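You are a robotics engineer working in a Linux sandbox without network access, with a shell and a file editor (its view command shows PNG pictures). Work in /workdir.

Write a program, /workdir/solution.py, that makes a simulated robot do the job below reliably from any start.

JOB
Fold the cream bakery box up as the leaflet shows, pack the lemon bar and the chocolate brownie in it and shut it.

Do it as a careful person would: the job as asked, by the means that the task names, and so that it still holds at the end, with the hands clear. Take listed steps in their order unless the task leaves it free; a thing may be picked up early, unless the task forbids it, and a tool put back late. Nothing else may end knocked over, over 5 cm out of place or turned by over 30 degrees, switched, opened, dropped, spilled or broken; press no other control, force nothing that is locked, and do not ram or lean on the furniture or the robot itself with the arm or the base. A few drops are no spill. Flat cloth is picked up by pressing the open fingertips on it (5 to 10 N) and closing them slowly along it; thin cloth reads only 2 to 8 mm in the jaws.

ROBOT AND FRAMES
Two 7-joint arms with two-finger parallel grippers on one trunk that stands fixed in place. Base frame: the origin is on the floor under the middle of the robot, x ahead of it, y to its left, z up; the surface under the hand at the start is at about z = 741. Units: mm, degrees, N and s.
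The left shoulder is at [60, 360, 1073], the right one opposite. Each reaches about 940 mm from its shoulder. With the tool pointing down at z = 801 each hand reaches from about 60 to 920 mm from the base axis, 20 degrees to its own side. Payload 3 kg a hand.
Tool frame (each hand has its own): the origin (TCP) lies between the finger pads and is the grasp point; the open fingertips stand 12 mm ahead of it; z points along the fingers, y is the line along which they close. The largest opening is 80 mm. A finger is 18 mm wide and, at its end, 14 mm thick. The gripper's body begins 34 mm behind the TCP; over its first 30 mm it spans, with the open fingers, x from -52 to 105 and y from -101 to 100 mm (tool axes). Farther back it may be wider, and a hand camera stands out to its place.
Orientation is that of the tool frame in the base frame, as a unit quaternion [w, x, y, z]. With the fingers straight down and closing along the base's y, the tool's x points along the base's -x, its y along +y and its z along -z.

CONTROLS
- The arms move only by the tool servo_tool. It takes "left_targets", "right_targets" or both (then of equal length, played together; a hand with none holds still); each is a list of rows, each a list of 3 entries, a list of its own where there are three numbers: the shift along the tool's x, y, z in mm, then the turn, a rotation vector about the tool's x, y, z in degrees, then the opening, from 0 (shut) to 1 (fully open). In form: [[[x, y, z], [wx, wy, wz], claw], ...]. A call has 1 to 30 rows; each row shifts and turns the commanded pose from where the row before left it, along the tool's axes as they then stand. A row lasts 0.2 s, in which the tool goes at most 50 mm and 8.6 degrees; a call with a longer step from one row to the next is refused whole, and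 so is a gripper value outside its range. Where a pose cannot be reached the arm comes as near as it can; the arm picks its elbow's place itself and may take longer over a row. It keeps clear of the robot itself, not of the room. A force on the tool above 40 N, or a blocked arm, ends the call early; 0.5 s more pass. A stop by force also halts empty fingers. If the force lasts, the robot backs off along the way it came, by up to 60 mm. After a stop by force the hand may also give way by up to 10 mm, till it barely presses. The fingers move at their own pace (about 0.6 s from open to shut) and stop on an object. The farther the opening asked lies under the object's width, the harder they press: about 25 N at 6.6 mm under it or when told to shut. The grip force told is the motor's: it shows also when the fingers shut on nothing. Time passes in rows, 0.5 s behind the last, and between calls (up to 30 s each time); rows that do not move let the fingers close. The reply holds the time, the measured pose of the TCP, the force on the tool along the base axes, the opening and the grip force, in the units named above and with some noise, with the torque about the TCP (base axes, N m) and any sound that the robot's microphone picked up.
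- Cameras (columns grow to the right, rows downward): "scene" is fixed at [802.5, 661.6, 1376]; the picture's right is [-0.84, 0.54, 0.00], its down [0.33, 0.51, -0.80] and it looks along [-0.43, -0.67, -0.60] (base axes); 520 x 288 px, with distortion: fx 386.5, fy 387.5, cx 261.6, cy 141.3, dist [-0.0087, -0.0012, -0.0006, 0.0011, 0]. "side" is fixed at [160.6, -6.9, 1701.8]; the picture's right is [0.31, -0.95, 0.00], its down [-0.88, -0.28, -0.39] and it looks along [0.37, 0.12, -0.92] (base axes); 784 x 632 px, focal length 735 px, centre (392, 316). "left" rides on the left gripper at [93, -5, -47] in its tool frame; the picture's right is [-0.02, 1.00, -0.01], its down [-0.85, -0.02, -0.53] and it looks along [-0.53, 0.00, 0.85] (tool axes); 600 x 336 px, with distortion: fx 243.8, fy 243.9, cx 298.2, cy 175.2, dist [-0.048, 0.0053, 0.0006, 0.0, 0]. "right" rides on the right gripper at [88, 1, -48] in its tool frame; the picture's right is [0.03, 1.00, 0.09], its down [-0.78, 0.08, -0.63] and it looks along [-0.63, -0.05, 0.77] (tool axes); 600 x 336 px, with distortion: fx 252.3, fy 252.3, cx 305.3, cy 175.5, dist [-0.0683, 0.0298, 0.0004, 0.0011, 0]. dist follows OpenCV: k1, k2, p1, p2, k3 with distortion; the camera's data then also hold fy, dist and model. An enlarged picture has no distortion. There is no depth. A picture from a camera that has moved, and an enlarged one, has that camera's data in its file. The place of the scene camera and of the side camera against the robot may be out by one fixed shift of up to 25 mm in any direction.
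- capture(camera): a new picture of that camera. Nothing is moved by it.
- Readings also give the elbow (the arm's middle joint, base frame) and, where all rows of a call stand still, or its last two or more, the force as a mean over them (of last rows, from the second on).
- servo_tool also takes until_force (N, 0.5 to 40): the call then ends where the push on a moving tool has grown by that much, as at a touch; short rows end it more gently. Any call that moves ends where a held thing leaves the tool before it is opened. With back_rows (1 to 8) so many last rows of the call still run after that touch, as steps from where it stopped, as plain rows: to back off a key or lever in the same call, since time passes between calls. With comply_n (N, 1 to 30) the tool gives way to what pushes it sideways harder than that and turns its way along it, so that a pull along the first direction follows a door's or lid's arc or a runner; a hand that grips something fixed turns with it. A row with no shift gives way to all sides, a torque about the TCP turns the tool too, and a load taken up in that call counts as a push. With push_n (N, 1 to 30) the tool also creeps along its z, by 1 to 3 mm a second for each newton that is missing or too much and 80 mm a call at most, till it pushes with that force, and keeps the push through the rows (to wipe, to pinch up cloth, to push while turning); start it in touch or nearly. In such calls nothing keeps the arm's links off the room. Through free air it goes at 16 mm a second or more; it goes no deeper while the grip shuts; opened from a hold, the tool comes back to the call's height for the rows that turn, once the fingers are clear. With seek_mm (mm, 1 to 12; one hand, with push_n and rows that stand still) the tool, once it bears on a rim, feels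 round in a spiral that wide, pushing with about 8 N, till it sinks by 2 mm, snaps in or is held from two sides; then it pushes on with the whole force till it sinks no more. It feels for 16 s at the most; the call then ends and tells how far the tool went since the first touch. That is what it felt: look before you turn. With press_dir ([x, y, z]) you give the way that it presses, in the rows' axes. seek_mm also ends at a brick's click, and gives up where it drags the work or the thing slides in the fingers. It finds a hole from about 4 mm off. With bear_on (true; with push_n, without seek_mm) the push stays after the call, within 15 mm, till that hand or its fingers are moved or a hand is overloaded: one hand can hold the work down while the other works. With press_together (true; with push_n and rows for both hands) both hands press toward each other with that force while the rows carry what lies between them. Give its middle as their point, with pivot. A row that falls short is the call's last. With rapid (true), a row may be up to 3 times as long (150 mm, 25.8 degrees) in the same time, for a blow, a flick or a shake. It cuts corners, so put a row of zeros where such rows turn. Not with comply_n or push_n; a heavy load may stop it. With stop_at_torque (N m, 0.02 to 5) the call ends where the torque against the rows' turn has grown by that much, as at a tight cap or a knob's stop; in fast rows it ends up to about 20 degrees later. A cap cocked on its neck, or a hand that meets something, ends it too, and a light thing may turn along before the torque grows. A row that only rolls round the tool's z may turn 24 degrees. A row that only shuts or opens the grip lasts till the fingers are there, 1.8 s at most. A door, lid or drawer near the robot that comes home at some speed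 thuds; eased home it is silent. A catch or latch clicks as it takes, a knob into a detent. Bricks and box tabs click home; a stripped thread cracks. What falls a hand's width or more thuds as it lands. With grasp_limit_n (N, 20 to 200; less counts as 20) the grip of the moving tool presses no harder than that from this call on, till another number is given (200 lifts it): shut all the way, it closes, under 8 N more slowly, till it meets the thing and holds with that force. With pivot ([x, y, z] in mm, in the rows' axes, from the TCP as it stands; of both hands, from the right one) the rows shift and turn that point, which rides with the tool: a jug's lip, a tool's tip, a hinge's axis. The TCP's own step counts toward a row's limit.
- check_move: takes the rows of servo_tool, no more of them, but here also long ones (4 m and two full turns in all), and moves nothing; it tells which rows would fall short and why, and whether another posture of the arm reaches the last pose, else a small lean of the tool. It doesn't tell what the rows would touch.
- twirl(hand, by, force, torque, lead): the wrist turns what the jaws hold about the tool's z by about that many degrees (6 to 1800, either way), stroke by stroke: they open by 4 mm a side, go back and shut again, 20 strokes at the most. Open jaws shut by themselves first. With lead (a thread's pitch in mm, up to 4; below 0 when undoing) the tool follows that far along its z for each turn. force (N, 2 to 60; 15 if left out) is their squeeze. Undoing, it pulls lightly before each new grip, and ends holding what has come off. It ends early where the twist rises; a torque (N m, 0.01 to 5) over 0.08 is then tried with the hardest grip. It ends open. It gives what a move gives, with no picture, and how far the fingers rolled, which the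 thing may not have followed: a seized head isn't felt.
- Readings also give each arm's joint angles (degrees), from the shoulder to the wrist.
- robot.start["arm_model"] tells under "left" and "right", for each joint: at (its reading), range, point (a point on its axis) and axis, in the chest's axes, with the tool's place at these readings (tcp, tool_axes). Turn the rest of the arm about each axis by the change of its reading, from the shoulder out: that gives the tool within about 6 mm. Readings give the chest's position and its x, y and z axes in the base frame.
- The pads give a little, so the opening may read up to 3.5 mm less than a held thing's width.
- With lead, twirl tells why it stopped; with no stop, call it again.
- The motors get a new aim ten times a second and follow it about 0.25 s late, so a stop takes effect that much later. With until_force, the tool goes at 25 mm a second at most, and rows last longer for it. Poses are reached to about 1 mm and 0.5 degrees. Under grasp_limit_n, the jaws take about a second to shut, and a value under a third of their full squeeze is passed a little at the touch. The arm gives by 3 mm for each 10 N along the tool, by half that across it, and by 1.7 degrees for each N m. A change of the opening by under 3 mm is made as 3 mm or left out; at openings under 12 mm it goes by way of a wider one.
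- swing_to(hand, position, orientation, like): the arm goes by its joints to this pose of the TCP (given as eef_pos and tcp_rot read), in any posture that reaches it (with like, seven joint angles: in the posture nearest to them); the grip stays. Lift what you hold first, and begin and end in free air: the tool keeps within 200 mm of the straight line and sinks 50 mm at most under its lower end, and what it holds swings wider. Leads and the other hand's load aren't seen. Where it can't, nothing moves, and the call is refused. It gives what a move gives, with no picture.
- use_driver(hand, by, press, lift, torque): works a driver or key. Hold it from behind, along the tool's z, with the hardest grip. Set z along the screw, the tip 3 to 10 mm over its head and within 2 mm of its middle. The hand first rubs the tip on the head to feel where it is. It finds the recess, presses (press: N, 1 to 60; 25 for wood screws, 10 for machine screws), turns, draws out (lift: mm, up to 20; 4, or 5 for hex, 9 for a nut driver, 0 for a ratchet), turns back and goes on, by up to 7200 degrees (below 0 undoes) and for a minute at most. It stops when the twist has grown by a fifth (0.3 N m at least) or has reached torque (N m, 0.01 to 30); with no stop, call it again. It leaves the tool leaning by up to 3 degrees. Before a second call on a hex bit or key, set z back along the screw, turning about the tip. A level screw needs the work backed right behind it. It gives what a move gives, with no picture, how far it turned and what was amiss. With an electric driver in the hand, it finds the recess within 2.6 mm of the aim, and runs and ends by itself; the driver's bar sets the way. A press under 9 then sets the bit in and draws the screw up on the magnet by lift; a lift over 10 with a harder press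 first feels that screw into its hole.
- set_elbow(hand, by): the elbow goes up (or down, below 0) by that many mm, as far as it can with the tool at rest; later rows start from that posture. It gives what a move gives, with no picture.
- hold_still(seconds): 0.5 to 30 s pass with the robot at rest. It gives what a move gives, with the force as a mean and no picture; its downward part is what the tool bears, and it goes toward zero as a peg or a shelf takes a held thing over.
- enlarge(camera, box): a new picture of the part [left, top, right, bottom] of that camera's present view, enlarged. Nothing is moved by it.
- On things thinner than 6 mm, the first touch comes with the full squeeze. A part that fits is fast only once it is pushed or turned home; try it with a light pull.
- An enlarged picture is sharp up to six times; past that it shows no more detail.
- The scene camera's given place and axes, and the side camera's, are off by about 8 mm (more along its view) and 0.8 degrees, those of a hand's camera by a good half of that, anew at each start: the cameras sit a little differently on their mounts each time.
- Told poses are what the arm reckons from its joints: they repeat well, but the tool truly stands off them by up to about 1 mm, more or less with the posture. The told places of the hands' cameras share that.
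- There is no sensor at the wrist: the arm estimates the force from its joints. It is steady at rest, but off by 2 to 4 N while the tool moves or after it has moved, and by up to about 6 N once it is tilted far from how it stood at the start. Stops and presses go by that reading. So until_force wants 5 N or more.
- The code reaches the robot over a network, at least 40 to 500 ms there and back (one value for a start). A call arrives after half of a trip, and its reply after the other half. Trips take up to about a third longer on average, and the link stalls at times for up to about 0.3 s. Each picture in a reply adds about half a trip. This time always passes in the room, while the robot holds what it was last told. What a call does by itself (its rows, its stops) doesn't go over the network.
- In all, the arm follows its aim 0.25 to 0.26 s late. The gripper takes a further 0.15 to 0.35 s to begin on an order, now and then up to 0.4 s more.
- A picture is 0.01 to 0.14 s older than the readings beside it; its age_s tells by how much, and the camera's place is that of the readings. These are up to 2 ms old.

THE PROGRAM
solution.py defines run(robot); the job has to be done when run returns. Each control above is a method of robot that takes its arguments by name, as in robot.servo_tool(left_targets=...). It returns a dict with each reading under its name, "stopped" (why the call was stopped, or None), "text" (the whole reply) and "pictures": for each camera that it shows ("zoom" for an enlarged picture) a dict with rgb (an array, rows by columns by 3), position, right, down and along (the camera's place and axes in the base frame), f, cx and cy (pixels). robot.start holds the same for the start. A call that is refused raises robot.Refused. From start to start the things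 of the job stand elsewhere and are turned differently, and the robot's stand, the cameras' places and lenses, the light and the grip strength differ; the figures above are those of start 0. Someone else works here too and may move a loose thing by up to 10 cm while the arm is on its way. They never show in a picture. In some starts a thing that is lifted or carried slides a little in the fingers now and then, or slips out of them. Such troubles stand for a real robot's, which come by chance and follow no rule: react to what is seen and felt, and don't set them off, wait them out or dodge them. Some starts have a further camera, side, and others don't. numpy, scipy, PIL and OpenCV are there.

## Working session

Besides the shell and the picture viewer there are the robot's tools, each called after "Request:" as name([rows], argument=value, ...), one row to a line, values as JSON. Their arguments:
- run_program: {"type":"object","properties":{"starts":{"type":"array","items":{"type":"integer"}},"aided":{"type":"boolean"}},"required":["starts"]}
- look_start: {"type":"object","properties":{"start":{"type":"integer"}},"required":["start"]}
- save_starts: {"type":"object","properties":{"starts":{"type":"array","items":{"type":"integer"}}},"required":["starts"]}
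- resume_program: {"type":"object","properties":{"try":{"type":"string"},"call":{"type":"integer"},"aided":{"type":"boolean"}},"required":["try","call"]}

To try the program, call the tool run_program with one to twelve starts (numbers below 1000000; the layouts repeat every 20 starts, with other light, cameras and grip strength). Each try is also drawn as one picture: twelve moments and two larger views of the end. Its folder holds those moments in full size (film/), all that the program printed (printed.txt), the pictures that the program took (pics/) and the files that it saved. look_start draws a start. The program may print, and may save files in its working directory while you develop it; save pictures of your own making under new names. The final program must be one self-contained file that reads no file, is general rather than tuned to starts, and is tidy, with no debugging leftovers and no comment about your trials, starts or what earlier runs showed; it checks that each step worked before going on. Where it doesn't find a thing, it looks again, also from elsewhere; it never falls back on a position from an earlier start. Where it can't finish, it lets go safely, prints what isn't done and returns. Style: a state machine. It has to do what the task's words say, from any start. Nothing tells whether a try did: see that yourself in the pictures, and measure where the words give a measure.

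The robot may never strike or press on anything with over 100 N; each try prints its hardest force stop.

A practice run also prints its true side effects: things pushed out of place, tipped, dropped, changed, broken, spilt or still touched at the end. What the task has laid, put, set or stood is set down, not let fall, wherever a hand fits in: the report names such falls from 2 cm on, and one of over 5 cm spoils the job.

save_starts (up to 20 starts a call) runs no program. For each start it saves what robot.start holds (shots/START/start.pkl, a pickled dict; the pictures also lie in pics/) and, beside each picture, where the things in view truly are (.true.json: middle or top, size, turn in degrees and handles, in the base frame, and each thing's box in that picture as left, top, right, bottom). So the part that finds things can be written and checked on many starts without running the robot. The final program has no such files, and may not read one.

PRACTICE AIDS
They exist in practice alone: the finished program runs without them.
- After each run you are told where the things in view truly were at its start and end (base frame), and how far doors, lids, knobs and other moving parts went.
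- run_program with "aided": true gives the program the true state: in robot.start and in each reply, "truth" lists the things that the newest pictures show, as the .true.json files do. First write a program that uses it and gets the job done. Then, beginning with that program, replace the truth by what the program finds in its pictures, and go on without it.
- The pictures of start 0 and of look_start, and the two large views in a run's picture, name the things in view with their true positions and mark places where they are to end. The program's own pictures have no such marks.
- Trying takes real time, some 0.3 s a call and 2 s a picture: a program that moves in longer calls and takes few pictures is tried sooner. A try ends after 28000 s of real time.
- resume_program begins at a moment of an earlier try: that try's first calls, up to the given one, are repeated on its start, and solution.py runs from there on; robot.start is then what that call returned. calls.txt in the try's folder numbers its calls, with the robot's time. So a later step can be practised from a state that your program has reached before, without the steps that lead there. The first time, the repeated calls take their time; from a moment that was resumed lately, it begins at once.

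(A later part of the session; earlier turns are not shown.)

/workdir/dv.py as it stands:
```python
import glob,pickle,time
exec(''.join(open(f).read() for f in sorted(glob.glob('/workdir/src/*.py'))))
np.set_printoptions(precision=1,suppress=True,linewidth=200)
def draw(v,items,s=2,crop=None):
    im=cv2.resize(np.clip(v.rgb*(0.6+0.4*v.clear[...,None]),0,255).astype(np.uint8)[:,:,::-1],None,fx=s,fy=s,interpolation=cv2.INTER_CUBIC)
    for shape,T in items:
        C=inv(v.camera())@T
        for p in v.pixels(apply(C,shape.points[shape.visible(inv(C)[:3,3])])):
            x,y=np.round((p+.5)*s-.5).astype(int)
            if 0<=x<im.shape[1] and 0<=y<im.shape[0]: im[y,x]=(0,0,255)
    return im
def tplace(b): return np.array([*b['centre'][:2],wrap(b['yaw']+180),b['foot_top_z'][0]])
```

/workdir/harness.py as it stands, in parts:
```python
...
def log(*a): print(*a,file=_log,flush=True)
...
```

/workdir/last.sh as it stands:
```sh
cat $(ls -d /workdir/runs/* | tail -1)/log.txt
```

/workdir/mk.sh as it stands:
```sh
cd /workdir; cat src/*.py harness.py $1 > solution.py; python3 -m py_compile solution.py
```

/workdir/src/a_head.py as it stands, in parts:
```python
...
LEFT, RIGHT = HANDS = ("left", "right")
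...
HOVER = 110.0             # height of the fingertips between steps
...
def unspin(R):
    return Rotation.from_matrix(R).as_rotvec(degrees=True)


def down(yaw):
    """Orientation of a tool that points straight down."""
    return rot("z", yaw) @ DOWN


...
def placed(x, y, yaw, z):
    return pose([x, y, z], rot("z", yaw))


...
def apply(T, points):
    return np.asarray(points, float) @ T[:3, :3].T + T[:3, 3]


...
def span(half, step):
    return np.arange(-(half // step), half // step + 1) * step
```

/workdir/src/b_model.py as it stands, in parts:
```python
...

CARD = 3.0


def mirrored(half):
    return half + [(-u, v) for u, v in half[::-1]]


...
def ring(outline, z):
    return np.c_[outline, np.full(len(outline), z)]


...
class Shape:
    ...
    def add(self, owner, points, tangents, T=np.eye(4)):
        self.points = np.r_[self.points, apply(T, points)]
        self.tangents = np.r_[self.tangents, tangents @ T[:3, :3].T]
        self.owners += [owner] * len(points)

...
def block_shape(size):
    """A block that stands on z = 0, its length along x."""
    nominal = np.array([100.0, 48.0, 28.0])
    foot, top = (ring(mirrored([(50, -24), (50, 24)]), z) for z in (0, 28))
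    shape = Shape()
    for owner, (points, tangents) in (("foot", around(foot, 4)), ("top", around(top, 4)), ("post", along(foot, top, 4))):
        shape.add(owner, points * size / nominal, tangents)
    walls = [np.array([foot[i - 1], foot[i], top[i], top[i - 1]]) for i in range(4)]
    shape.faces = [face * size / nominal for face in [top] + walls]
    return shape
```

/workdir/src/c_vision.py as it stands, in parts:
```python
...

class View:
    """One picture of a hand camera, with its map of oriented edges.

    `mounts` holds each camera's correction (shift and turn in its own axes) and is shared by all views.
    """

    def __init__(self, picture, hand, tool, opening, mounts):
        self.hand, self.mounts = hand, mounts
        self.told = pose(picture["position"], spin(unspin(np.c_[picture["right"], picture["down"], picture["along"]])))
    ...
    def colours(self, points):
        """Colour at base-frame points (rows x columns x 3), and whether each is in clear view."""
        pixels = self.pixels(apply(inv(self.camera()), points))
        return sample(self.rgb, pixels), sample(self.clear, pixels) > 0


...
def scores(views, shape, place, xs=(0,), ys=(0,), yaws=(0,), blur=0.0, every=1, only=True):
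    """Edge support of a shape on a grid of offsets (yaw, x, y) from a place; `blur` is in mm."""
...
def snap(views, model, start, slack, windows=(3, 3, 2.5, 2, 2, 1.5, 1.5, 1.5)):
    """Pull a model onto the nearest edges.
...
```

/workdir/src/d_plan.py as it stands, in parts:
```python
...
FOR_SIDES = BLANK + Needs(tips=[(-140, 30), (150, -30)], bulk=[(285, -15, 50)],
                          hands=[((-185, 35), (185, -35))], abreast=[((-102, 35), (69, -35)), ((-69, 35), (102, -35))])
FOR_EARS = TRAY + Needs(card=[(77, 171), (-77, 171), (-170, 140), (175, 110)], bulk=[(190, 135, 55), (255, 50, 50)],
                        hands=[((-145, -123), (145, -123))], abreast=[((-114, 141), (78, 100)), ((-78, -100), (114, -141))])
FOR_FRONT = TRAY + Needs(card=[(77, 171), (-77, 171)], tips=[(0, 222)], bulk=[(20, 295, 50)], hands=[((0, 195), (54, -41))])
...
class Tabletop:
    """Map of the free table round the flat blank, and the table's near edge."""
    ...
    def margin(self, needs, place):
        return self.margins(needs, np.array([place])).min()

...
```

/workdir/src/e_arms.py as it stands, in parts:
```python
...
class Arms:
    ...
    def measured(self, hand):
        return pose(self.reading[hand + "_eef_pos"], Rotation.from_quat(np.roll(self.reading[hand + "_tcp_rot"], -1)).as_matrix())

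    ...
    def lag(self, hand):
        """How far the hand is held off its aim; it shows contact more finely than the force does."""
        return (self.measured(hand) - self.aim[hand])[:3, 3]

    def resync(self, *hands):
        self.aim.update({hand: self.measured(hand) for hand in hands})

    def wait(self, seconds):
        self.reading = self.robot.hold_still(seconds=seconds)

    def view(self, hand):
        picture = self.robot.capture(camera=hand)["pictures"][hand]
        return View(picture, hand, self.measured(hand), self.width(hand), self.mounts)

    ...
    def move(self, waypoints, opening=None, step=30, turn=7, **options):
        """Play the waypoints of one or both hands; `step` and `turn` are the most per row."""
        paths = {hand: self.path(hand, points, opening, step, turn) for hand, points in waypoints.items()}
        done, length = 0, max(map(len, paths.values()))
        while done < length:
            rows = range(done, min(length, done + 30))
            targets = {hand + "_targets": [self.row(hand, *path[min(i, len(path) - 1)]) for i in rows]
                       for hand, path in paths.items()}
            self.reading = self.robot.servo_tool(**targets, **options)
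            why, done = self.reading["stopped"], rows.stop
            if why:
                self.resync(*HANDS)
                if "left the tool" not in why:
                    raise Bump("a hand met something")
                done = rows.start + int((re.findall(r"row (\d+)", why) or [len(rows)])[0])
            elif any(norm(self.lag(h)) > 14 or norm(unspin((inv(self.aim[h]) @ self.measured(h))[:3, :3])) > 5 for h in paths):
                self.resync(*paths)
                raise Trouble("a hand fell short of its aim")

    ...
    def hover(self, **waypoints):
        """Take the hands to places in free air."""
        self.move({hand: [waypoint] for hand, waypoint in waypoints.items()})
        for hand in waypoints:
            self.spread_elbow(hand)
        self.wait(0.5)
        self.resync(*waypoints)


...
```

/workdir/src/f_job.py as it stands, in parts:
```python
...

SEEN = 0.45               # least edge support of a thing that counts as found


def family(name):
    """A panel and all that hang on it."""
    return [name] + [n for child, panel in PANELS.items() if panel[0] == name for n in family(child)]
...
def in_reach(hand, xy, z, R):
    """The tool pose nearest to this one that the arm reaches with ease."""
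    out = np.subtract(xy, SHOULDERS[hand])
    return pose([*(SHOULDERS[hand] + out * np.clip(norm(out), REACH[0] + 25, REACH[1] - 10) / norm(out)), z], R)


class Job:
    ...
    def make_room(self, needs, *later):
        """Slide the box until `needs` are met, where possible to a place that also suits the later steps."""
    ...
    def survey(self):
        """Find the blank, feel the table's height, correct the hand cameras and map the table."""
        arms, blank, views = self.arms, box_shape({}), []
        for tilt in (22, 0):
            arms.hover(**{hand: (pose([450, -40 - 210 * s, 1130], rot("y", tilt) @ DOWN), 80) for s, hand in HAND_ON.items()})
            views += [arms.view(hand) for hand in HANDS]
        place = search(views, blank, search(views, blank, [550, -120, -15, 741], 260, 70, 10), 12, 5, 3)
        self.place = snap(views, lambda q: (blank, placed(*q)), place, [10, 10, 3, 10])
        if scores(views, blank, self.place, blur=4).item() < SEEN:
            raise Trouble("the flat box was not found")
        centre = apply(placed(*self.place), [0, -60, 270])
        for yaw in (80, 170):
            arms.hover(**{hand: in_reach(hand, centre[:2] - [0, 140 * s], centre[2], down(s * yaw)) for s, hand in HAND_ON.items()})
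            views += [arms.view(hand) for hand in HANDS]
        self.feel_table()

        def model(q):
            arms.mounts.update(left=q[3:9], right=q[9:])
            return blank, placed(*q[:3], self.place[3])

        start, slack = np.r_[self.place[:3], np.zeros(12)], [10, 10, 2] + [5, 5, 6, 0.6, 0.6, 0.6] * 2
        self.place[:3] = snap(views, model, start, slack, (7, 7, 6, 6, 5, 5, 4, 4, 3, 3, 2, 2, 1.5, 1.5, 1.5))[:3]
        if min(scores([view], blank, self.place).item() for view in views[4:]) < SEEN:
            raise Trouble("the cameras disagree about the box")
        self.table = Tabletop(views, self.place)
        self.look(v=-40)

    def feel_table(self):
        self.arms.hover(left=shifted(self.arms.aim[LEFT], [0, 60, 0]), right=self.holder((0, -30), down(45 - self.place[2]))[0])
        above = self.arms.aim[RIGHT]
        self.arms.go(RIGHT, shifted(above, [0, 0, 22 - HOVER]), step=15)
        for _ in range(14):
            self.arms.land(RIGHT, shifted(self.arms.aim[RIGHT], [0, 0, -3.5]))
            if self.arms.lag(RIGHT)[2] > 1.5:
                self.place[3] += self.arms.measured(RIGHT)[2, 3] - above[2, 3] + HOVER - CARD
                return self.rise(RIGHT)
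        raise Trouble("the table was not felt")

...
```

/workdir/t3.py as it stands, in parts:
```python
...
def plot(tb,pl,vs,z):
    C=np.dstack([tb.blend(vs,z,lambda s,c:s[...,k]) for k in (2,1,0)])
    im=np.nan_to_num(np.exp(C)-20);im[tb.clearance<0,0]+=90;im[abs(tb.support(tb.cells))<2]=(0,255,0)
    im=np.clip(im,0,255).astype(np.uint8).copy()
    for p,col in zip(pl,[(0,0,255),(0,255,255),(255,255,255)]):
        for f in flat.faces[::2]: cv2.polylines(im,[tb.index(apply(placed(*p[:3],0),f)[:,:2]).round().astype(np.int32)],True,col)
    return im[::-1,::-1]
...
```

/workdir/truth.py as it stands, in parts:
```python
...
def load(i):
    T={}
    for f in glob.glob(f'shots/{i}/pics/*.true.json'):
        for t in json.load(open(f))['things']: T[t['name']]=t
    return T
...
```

```bash
cd /workdir && ./last.sh | grep -v "hold_" | cut -c1-200
```

```text
# == find the box (call 0, t 0)
1 servo hover:2<survey:4 L(449,170,1130) e(-0.9,-0.0,0.4) F(3,1,1) w80.0/80.0/0.0 R(450,-250,1130) e(-0.1,0.1,0.4) F(0,-2,-1) w80.0/80.0/0.1 box=450,-79,0t0 lem=476,185,755,-126,0 cho=375,212,755,-85,
2 swing spread_elbow:8<hover:4 R(450,-250,1130) e(0.0,0.2,0.3) F(0,-1,1) w80.0/80.0/0.1 j-9,-14,20,122,8,93,9 
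6 servo hover:2<survey:4 L(450,170,1130) e(0.2,-0.0,-0.1) F(3,0,-3) w80.0/80.0/0.1 R(450,-251,1130) e(0.1,-0.8,-0.4) F(0,0,-2) w80.0/80.0/0.1 
7 swing spread_elbow:8<hover:4 L(450,170,1130) e(0.0,0.3,-0.1) F(5,0,-1) w80.0/80.0/0.1 j18,-22,7,133,3,69,23 
11 servo hover:2<survey:12 L(0,80,270) e(0.4,0.1,-0.1) F(2,-1,0) w80.0/80.0/0.1 R(-0,-199,270) e(-0.1,0.7,-0.0) F(1,-2,1) w80.0/80.0/0.1 
12 swing spread_elbow:8<hover:4 R(-0,-200,270) e(-0.1,-0.4,0.2) F(1,-2,1) w80.0/80.0/0.0 j-7,-24,18,151,10,52,-76 
16 servo hover:2<survey:12 L(0,80,270) e(0.2,0.0,0.2) F(4,-0,1) w80.0/80.0/0.1 R(-0,-199,270) e(-0.0,0.5,0.3) F(-1,-0,-2) w80.0/80.0/0.0 
17 swing spread_elbow:8<hover:4 R(0,-199,270) e(0.1,0.5,-0.0) F(-1,-1,-1) w80.0/80.0/0.1 j-8,-24,20,151,10,52,-166 
21 servo hover:2<feel_table:1 L(-0,140,270) e(-0.1,-0.3,0.4) F(4,-0,-1) w80.0/80.0/0.1 R(43,-62,126) e(0.0,0.1,0.0) F(-1,-1,1) w80.0/80.0/0.0 
23 servo feel_table:3<survey:14 R(43,-62,39) e(-0.4,0.0,0.4) F(-1,0,0) w80.0/80.0/0.0 
24 servo land:4<feel_table:5 R(43,-62,36) e(-0.1,-0.2,0.7) F(-1,0,-0) w80.0/80.0/0.1 
25 servo land:4<feel_table:5 R(43,-62,32) e(0.1,-0.1,0.2) F(-0,0,1) w80.0/80.0/0.1 
26 servo land:4<feel_table:5 R(43,-62,29) e(0.0,-0.1,0.6) F(-0,-1,1) w80.0/80.0/0.1 
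27 servo land:4<feel_table:5 R(43,-62,26) e(0.2,-0.3,1.1) F(-1,-1,-2) w80.0/80.0/0.0 
28 servo land:4<feel_table:5 R(43,-62,22) e(0.2,-0.0,0.6) F(-0,-1,-3) w80.0/80.0/0.0 
29 servo land:4<feel_table:5 R(43,-62,18) e(-0.2,-0.4,0.3) F(0,-1,-2) w80.0/80.0/0.1 
30 servo land:4<feel_table:5 R(43,-63,15) e(-0.0,-0.6,0.6) F(-1,-2,-2) w80.0/80.0/0.0 
31 servo land:4<feel_table:5 R(43,-62,12) e(0.0,-0.5,1.3) F(-2,-1,0) w80.0/80.0/0.1 
32 servo land:4<feel_table:5 R(43,-62,7) e(-0.1,-0.0,-0.0) F(-2,-1,-1) w80.0/80.0/0.1 
33 servo land:4<feel_table:5 R(43,-62,5) e(0.0,-0.1,1.3) F(-1,-2,2) w79.9/80.0/0.0 
34 servo land:4<feel_table:5 R(43,-62,4) e(0.2,-0.0,4.2) F(-2,-4,10) w79.6/80.0/0.1 
35 servo rise:2<rise:2 R(42,-63,122) e(-0.6,-0.6,0.1) F(-2,-2,2) w80.0/80.0/0.0 box=449,-79,0t0
36 servo hover:2<look:5 L(-40,90,189) e(0.1,-0.3,-0.7) F(2,-1,-1) w80.0/80.0/0.0 R(40,-170,191) e(-0.1,-0.0,0.5) F(-1,-2,0) w80.0/80.0/0.2 
37 swing spread_elbow:8<hover:4 L(-40,90,189) e(0.2,-0.1,-0.5) F(2,-1,-1) w80.0/80.0/0.1 j30,5,15,138,-2,37,-88 
38 swing spread_elbow:8<hover:4 R(40,-170,189) e(0.1,-0.1,-0.7) F(1,-0,0) w80.0/80.0/0.0 j-12,-3,27,148,2,35,-32 
# fit True 449.4,-79.8,0.1,730.1 err 0.4,-0.8,0.1,-1.4 s1.41  0.4s
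# == fold the near side (call 41, t 58)
42 servo hover:2<slide:7 L(-52,117,127) e(-0.8,0.4,0.4) F(2,-0,0) w80.0/80.0/0.1 R(51,-129,127) e(-0.1,-0.1,0.4) F(-1,-2,-0) w80.0/80.0/0.1 
43 swing spread_elbow:8<hover:4 L(-51,117,127) e(-0.2,-0.2,0.4) F(2,1,-1) w80.0/80.0/0.1 j33,11,10,142,6,31,-80 
45 servo press:3<slide:10 L(-51,117,23) e(0.0,-0.3,-0.6) F(1,-1,-2) w80.0/80.0/0.0 
46 servo land:4<press:4 L(-50,116,19) e(0.7,-1.0,4.1) F(-0,2,10) w79.4/80.0/0.0 box=450,-79,0t0
47 servo press:3<slide:10 L(-50,116,19) e(0.7,-1.1,4.1) F(0,0,12) w79.3/80.0/0.1 R(51,-129,24) e(0.4,-0.5,0.3) F(-1,0,1) w80.0/80.0/0.2 
48 servo land:4<press:4 L(-50,116,19) e(0.6,-1.0,4.1) F(1,1,11) w79.4/80.0/0.0 R(51,-128,20) e(0.9,0.7,4.2) F(-1,-0,11) w79.8/80.0/0.0 
49 servo slide:11<make_room:10 L(-0,62,19) e(1.5,1.9,4.1) F(-3,9,13) w78.7/80.0/0.2 R(-4,-158,19) e(1.1,-0.7,4.0) F(1,-5,12) w79.3/80.0/0.0 box=450,-119,-25t0
50 servo rise:2<rise:2 L(-48,92,122) e(-0.3,1.1,0.3) F(3,-0,-2) w80.0/80.0/0.1 R(49,-105,19) e(1.4,-0.1,3.9) F(3,-4,12) w79.4/80.0/0.2 
51 servo rise:2<rise:2 R(48,-105,122) e(0.1,0.2,0.0) F(0,-2,-0) w80.0/80.0/0.1 
52 servo hover:2<look:5 L(-94,59,190) e(0.6,1.0,-0.2) F(2,2,-3) w80.0/80.0/0.0 R(95,-137,190) e(0.6,0.2,-0.1) F(-1,-2,1) w80.0/80.0/0.0 
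# fit True 449.6,-119.7,-24.7,730.1 err -0.4,-0.7,0.3,-1.4 s1.45  0.4s
# margins [np.float64(44.0), np.float64(25.0), np.float64(44.0)]
56 servo hover:2<EXTRA:5 L(-155,279,191) e(-0.5,0.1,1.2) F(1,-1,-0) w80.0/80.0/0.0 
57 swing spread_elbow:8<hover:4 L(-154,279,190) e(0.4,-0.0,-0.1) F(1,1,-2) w80.0/80.0/0.1 j23,-10,1,156,0,34,-156 
60 servo hover:2<EXTRA:5 L(-155,279,190) e(-0.5,-0.3,0.1) F(3,1,1) w80.0/80.0/0.0 
61 swing spread_elbow:8<hover:4 L(-155,279,191) e(-0.3,-0.0,0.5) F(1,1,-1) w80.0/80.0/0.1 j17,-10,7,156,2,34,-68 
64 servo hover:2<EXTRA:5 L(-154,279,190) e(0.8,0.3,-0.0) F(1,-0,1) w80.0/80.0/0.0 
65 swing spread_elbow:8<hover:4 L(-155,278,190) e(-0.0,-0.7,0.3) F(3,1,-0) w80.0/80.0/0.0 j19,-10,6,155,1,35,23 
```

```bash
cd /workdir && cat >> dv.py <<'E'
def loadviews(d):
    out=[];f=open(d+'/views.pkl','rb')
    while True:
        try: r=pickle.load(f)
        except EOFError: return out
        r['pic']['rgb']=cv2.imdecode(r['pic']['rgb'],1);out.append(r)
def mkview(r,M=None): return View(r['pic'],r['hand'],r['tool'],r['o'],r['mounts'] if M is None else M)
def grid(ims,n):
    ims=ims+[ims[0]*0]*(-len(ims)%n)
    return np.vstack([np.hstack(ims[i:i+n]) for i in range(0,len(ims),n)])
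E
cat > t4.py <<'E'
from t3 import *
R=loadviews('runs/055_start15');M=R[-1]['mounts'];print(M)
vs=[mkview(r,M) for r in R]
p=R[8]['place'];tb=Tabletop(vs[:8],p)
ims=[draw(v,[],1) for v in vs]+[cv2.resize(plot(tb,[R[-1]['place']],vs[:8],p[3]),(600,336))]
cv2.imwrite('v/b.png',grid([ims[i] for i in(2,4,7,10,11,12,13,14,15)],3))
E
python3 t4.py
```

```text
{'left': array([-0.4, -0.2, 15.1,  0.1,  0.3, -0.3]), 'right': array([-1.1, -5.5,  0.2, -0. , -0.5, -0.1])}
```

View /workdir/v/b.png

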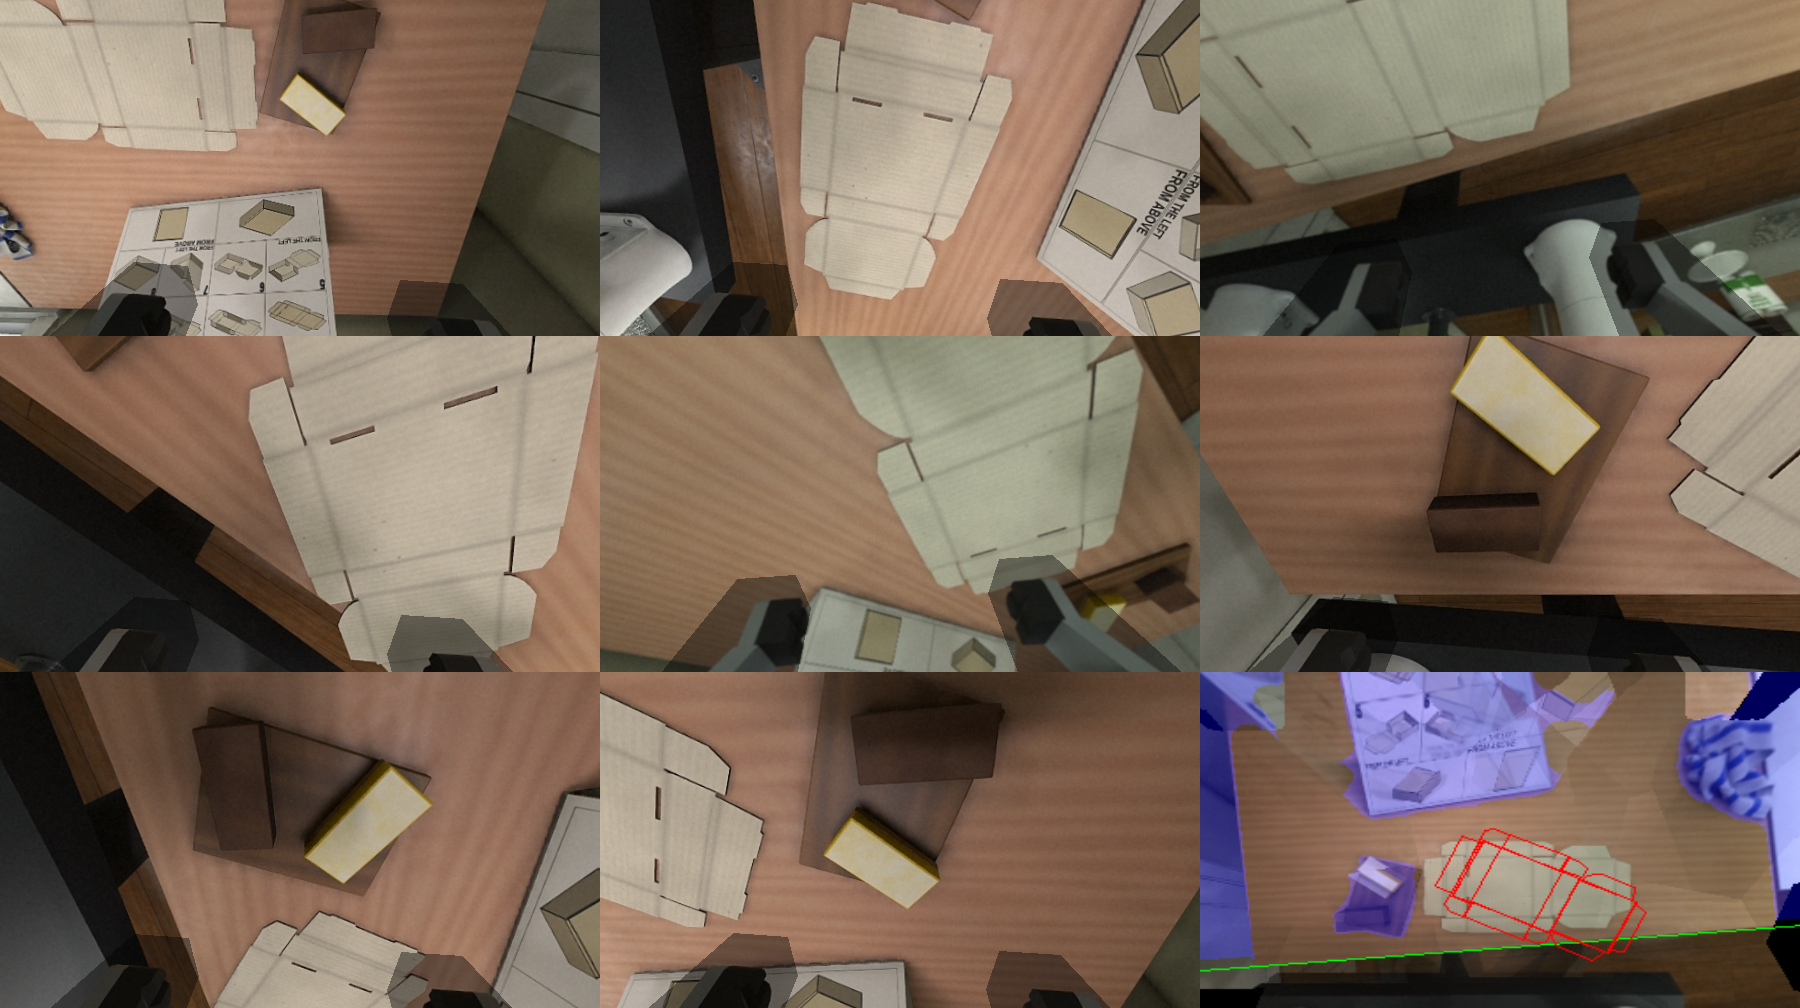

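```bash
cd /workdir && python3 - <<'E'
p='src/e_arms.py';s=open(p).read()
s=s.replace("""        self.wait(0.5)
        self.resync(*waypoints)
""","""        self.wait(0.5)
        self.resync(*[hand for hand in waypoints if self.astray(hand, 2, 1)])
""")
s=s.replace("""            elif any(norm(self.lag(h)) > 14 or norm(unspin((inv(self.aim[h]) @ self.measured(h))[:3, :3])) > 5 for h in paths):""","""            elif any(self.astray(hand, 14, 5) for hand in paths):""")
s=s.replace("""    def resync(self""","""    def astray(self, hand, shift, turn):
        return norm(self.lag(hand)) > shift or norm(unspin((inv(self.aim[hand]) @ self.measured(hand))[:3, :3])) > turn

    def resync(self""")
open(p,'w').write(s)
p='src/f_job.py';s=open(p).read()
s=s.replace("[5, 5, 6, 0.6, 0.6, 0.6]","[5, 5, 10, 0.6, 0.6, 0.6]").replace("self.arms.lag(RIGHT)[2] > 1.5","self.arms.lag(RIGHT)[2] > 2.5").replace("22 - HOVER","24 - HOVER").replace("for _ in range(14):","for _ in range(15):")
open(p,'w').write(s)
E
cat >> src/c_vision.py <<'E'
def find_bars(views, centre, reach, levels, size):
    """The lemon bar (pale top) and the brownie near `centre`, each as x, y, yaw, z, length, width, height."""
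    xs, yaws, found = span(reach, 5), np.arange(0, 180, 7.5), []
    for z in levels:
        table = scores(views, block_shape(size), [*centre, 0, z], xs, xs, yaws, blur=2.5, every=2)
        for _ in range(4):
            k, i, j = np.unravel_index(table.argmax(), table.shape)
            table[:, np.hypot(*np.meshgrid(xs - xs[i], xs - xs[j], indexing="ij")) < 35] = 0
            start = np.r_[centre + xs[[i, j]], yaws[k], z, size]
            bar = snap(views, lambda q: (block_shape(q[4:]), placed(*q[:4])), start, [5, 5, 6, 1.5, 8, 4, 2], WIDE_WINDOWS)
            found.append((scores(views, block_shape(bar[4:]), bar[:4]).item(), bar))
    bars = {}
    for support, bar in sorted(found, key=lambda item: -item[0]):
        if support > SEEN and all(gap(bar, other) > -4 for other in bars.values()):
            bars.setdefault(LEMON if paleness(views, bar) > 1 else BROWNIE, bar)
    return bars


def footprint(bar, scale=0.5):
    """A grid of points on a bar's top."""
    grid = np.dstack([*np.meshgrid(np.linspace(-scale, scale, 15), np.linspace(-scale, scale, 7)), np.ones((7, 15))])
    return apply(placed(*bar[:4]), grid * bar[4:])


def distance(points, bar):
    """Least level distance of the points from a bar; below zero inside it."""
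    out = abs(apply(inv(placed(*bar[:4])), points)[..., :2]) - bar[4:6] / 2
    return (norm(np.maximum(out, 0), axis=-1) + np.minimum(out.max(-1), 0)).min()


def gap(bar, other):
    return distance(footprint(bar), other)


def paleness(views, bar):
    """Brightness of a bar's top against that of the whole picture."""
    tops = [(view.colours(footprint(bar, 0.35)), np.median(view.rgb[..., 1])) for view in views]
    return np.median(np.concatenate([colour[clear][:, 1] / usual for (colour, clear), usual in tops] + [[0]]))


E
python3 - <<'E'
p='/workdir/src/c_vision.py';s=open(p).read()
s=s.replace("class View:","""SEEN = 0.45               # least edge support of a thing that counts as found
WIDE_WINDOWS = (7, 7, 6, 6, 5, 5, 4, 4, 3, 3, 2, 2, 1.5, 1.5, 1.5)


class View:""",1)
open(p,'w').write(s)
p='/workdir/src/f_job.py';s=open(p).read()
s=s.replace("SEEN = 0.45               # least edge support of a thing that counts as found\n\n\n","").replace("(7, 7, 6, 6, 5, 5, 4, 4, 3, 3, 2, 2, 1.5, 1.5, 1.5)","WIDE_WINDOWS")
open(p,'w').write(s)
p='/workdir/src/b_model.py';s=open(p).read()
s=s.replace("CARD = 3.0\n","CARD = 3.0\nBOARD = 10.0\nBAR = np.array([100.0, 48.0, 27.0])\nLEMON, BROWNIE = \"lemon bar\", \"brownie\"\n")
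s=s.replace("""    nominal = np.array([100.0, 48.0, 28.0])
    foot, top = (ring(mirrored([(50, -24), (50, 24)]), z) for z in (0, 28))
""","""    foot, top = (ring(mirrored([(0.5, -0.5), (0.5, 0.5)]), z) * BAR for z in (0, 1))
""").replace("size / nominal","size / BAR")
open(p,'w').write(s)
E
cat > x1.py <<'E'
STOP_AT='fold the near side'
def EXTRA(job):
    job.make_room(FOR_SIDES, FOR_EARS + FOR_FRONT)
    log('# margins',[int(job.table.margin(n,job.place)) for n in(FOR_SIDES,FOR_EARS,FOR_FRONT)])
    T=job.arms.robot.truth;c=np.add(T['lemon bar']['centre'],T['chocolate brownie']['centre'])/2
    for yaw in(-180,-90,0):
        job.arms.hover(left=in_reach(LEFT,c[:2]+down(yaw)[:2,0]*35,job.place[3]+200,down(yaw)));job.arms.view(LEFT)
E
./mk.sh x1.py
```

```text
(no output)
```

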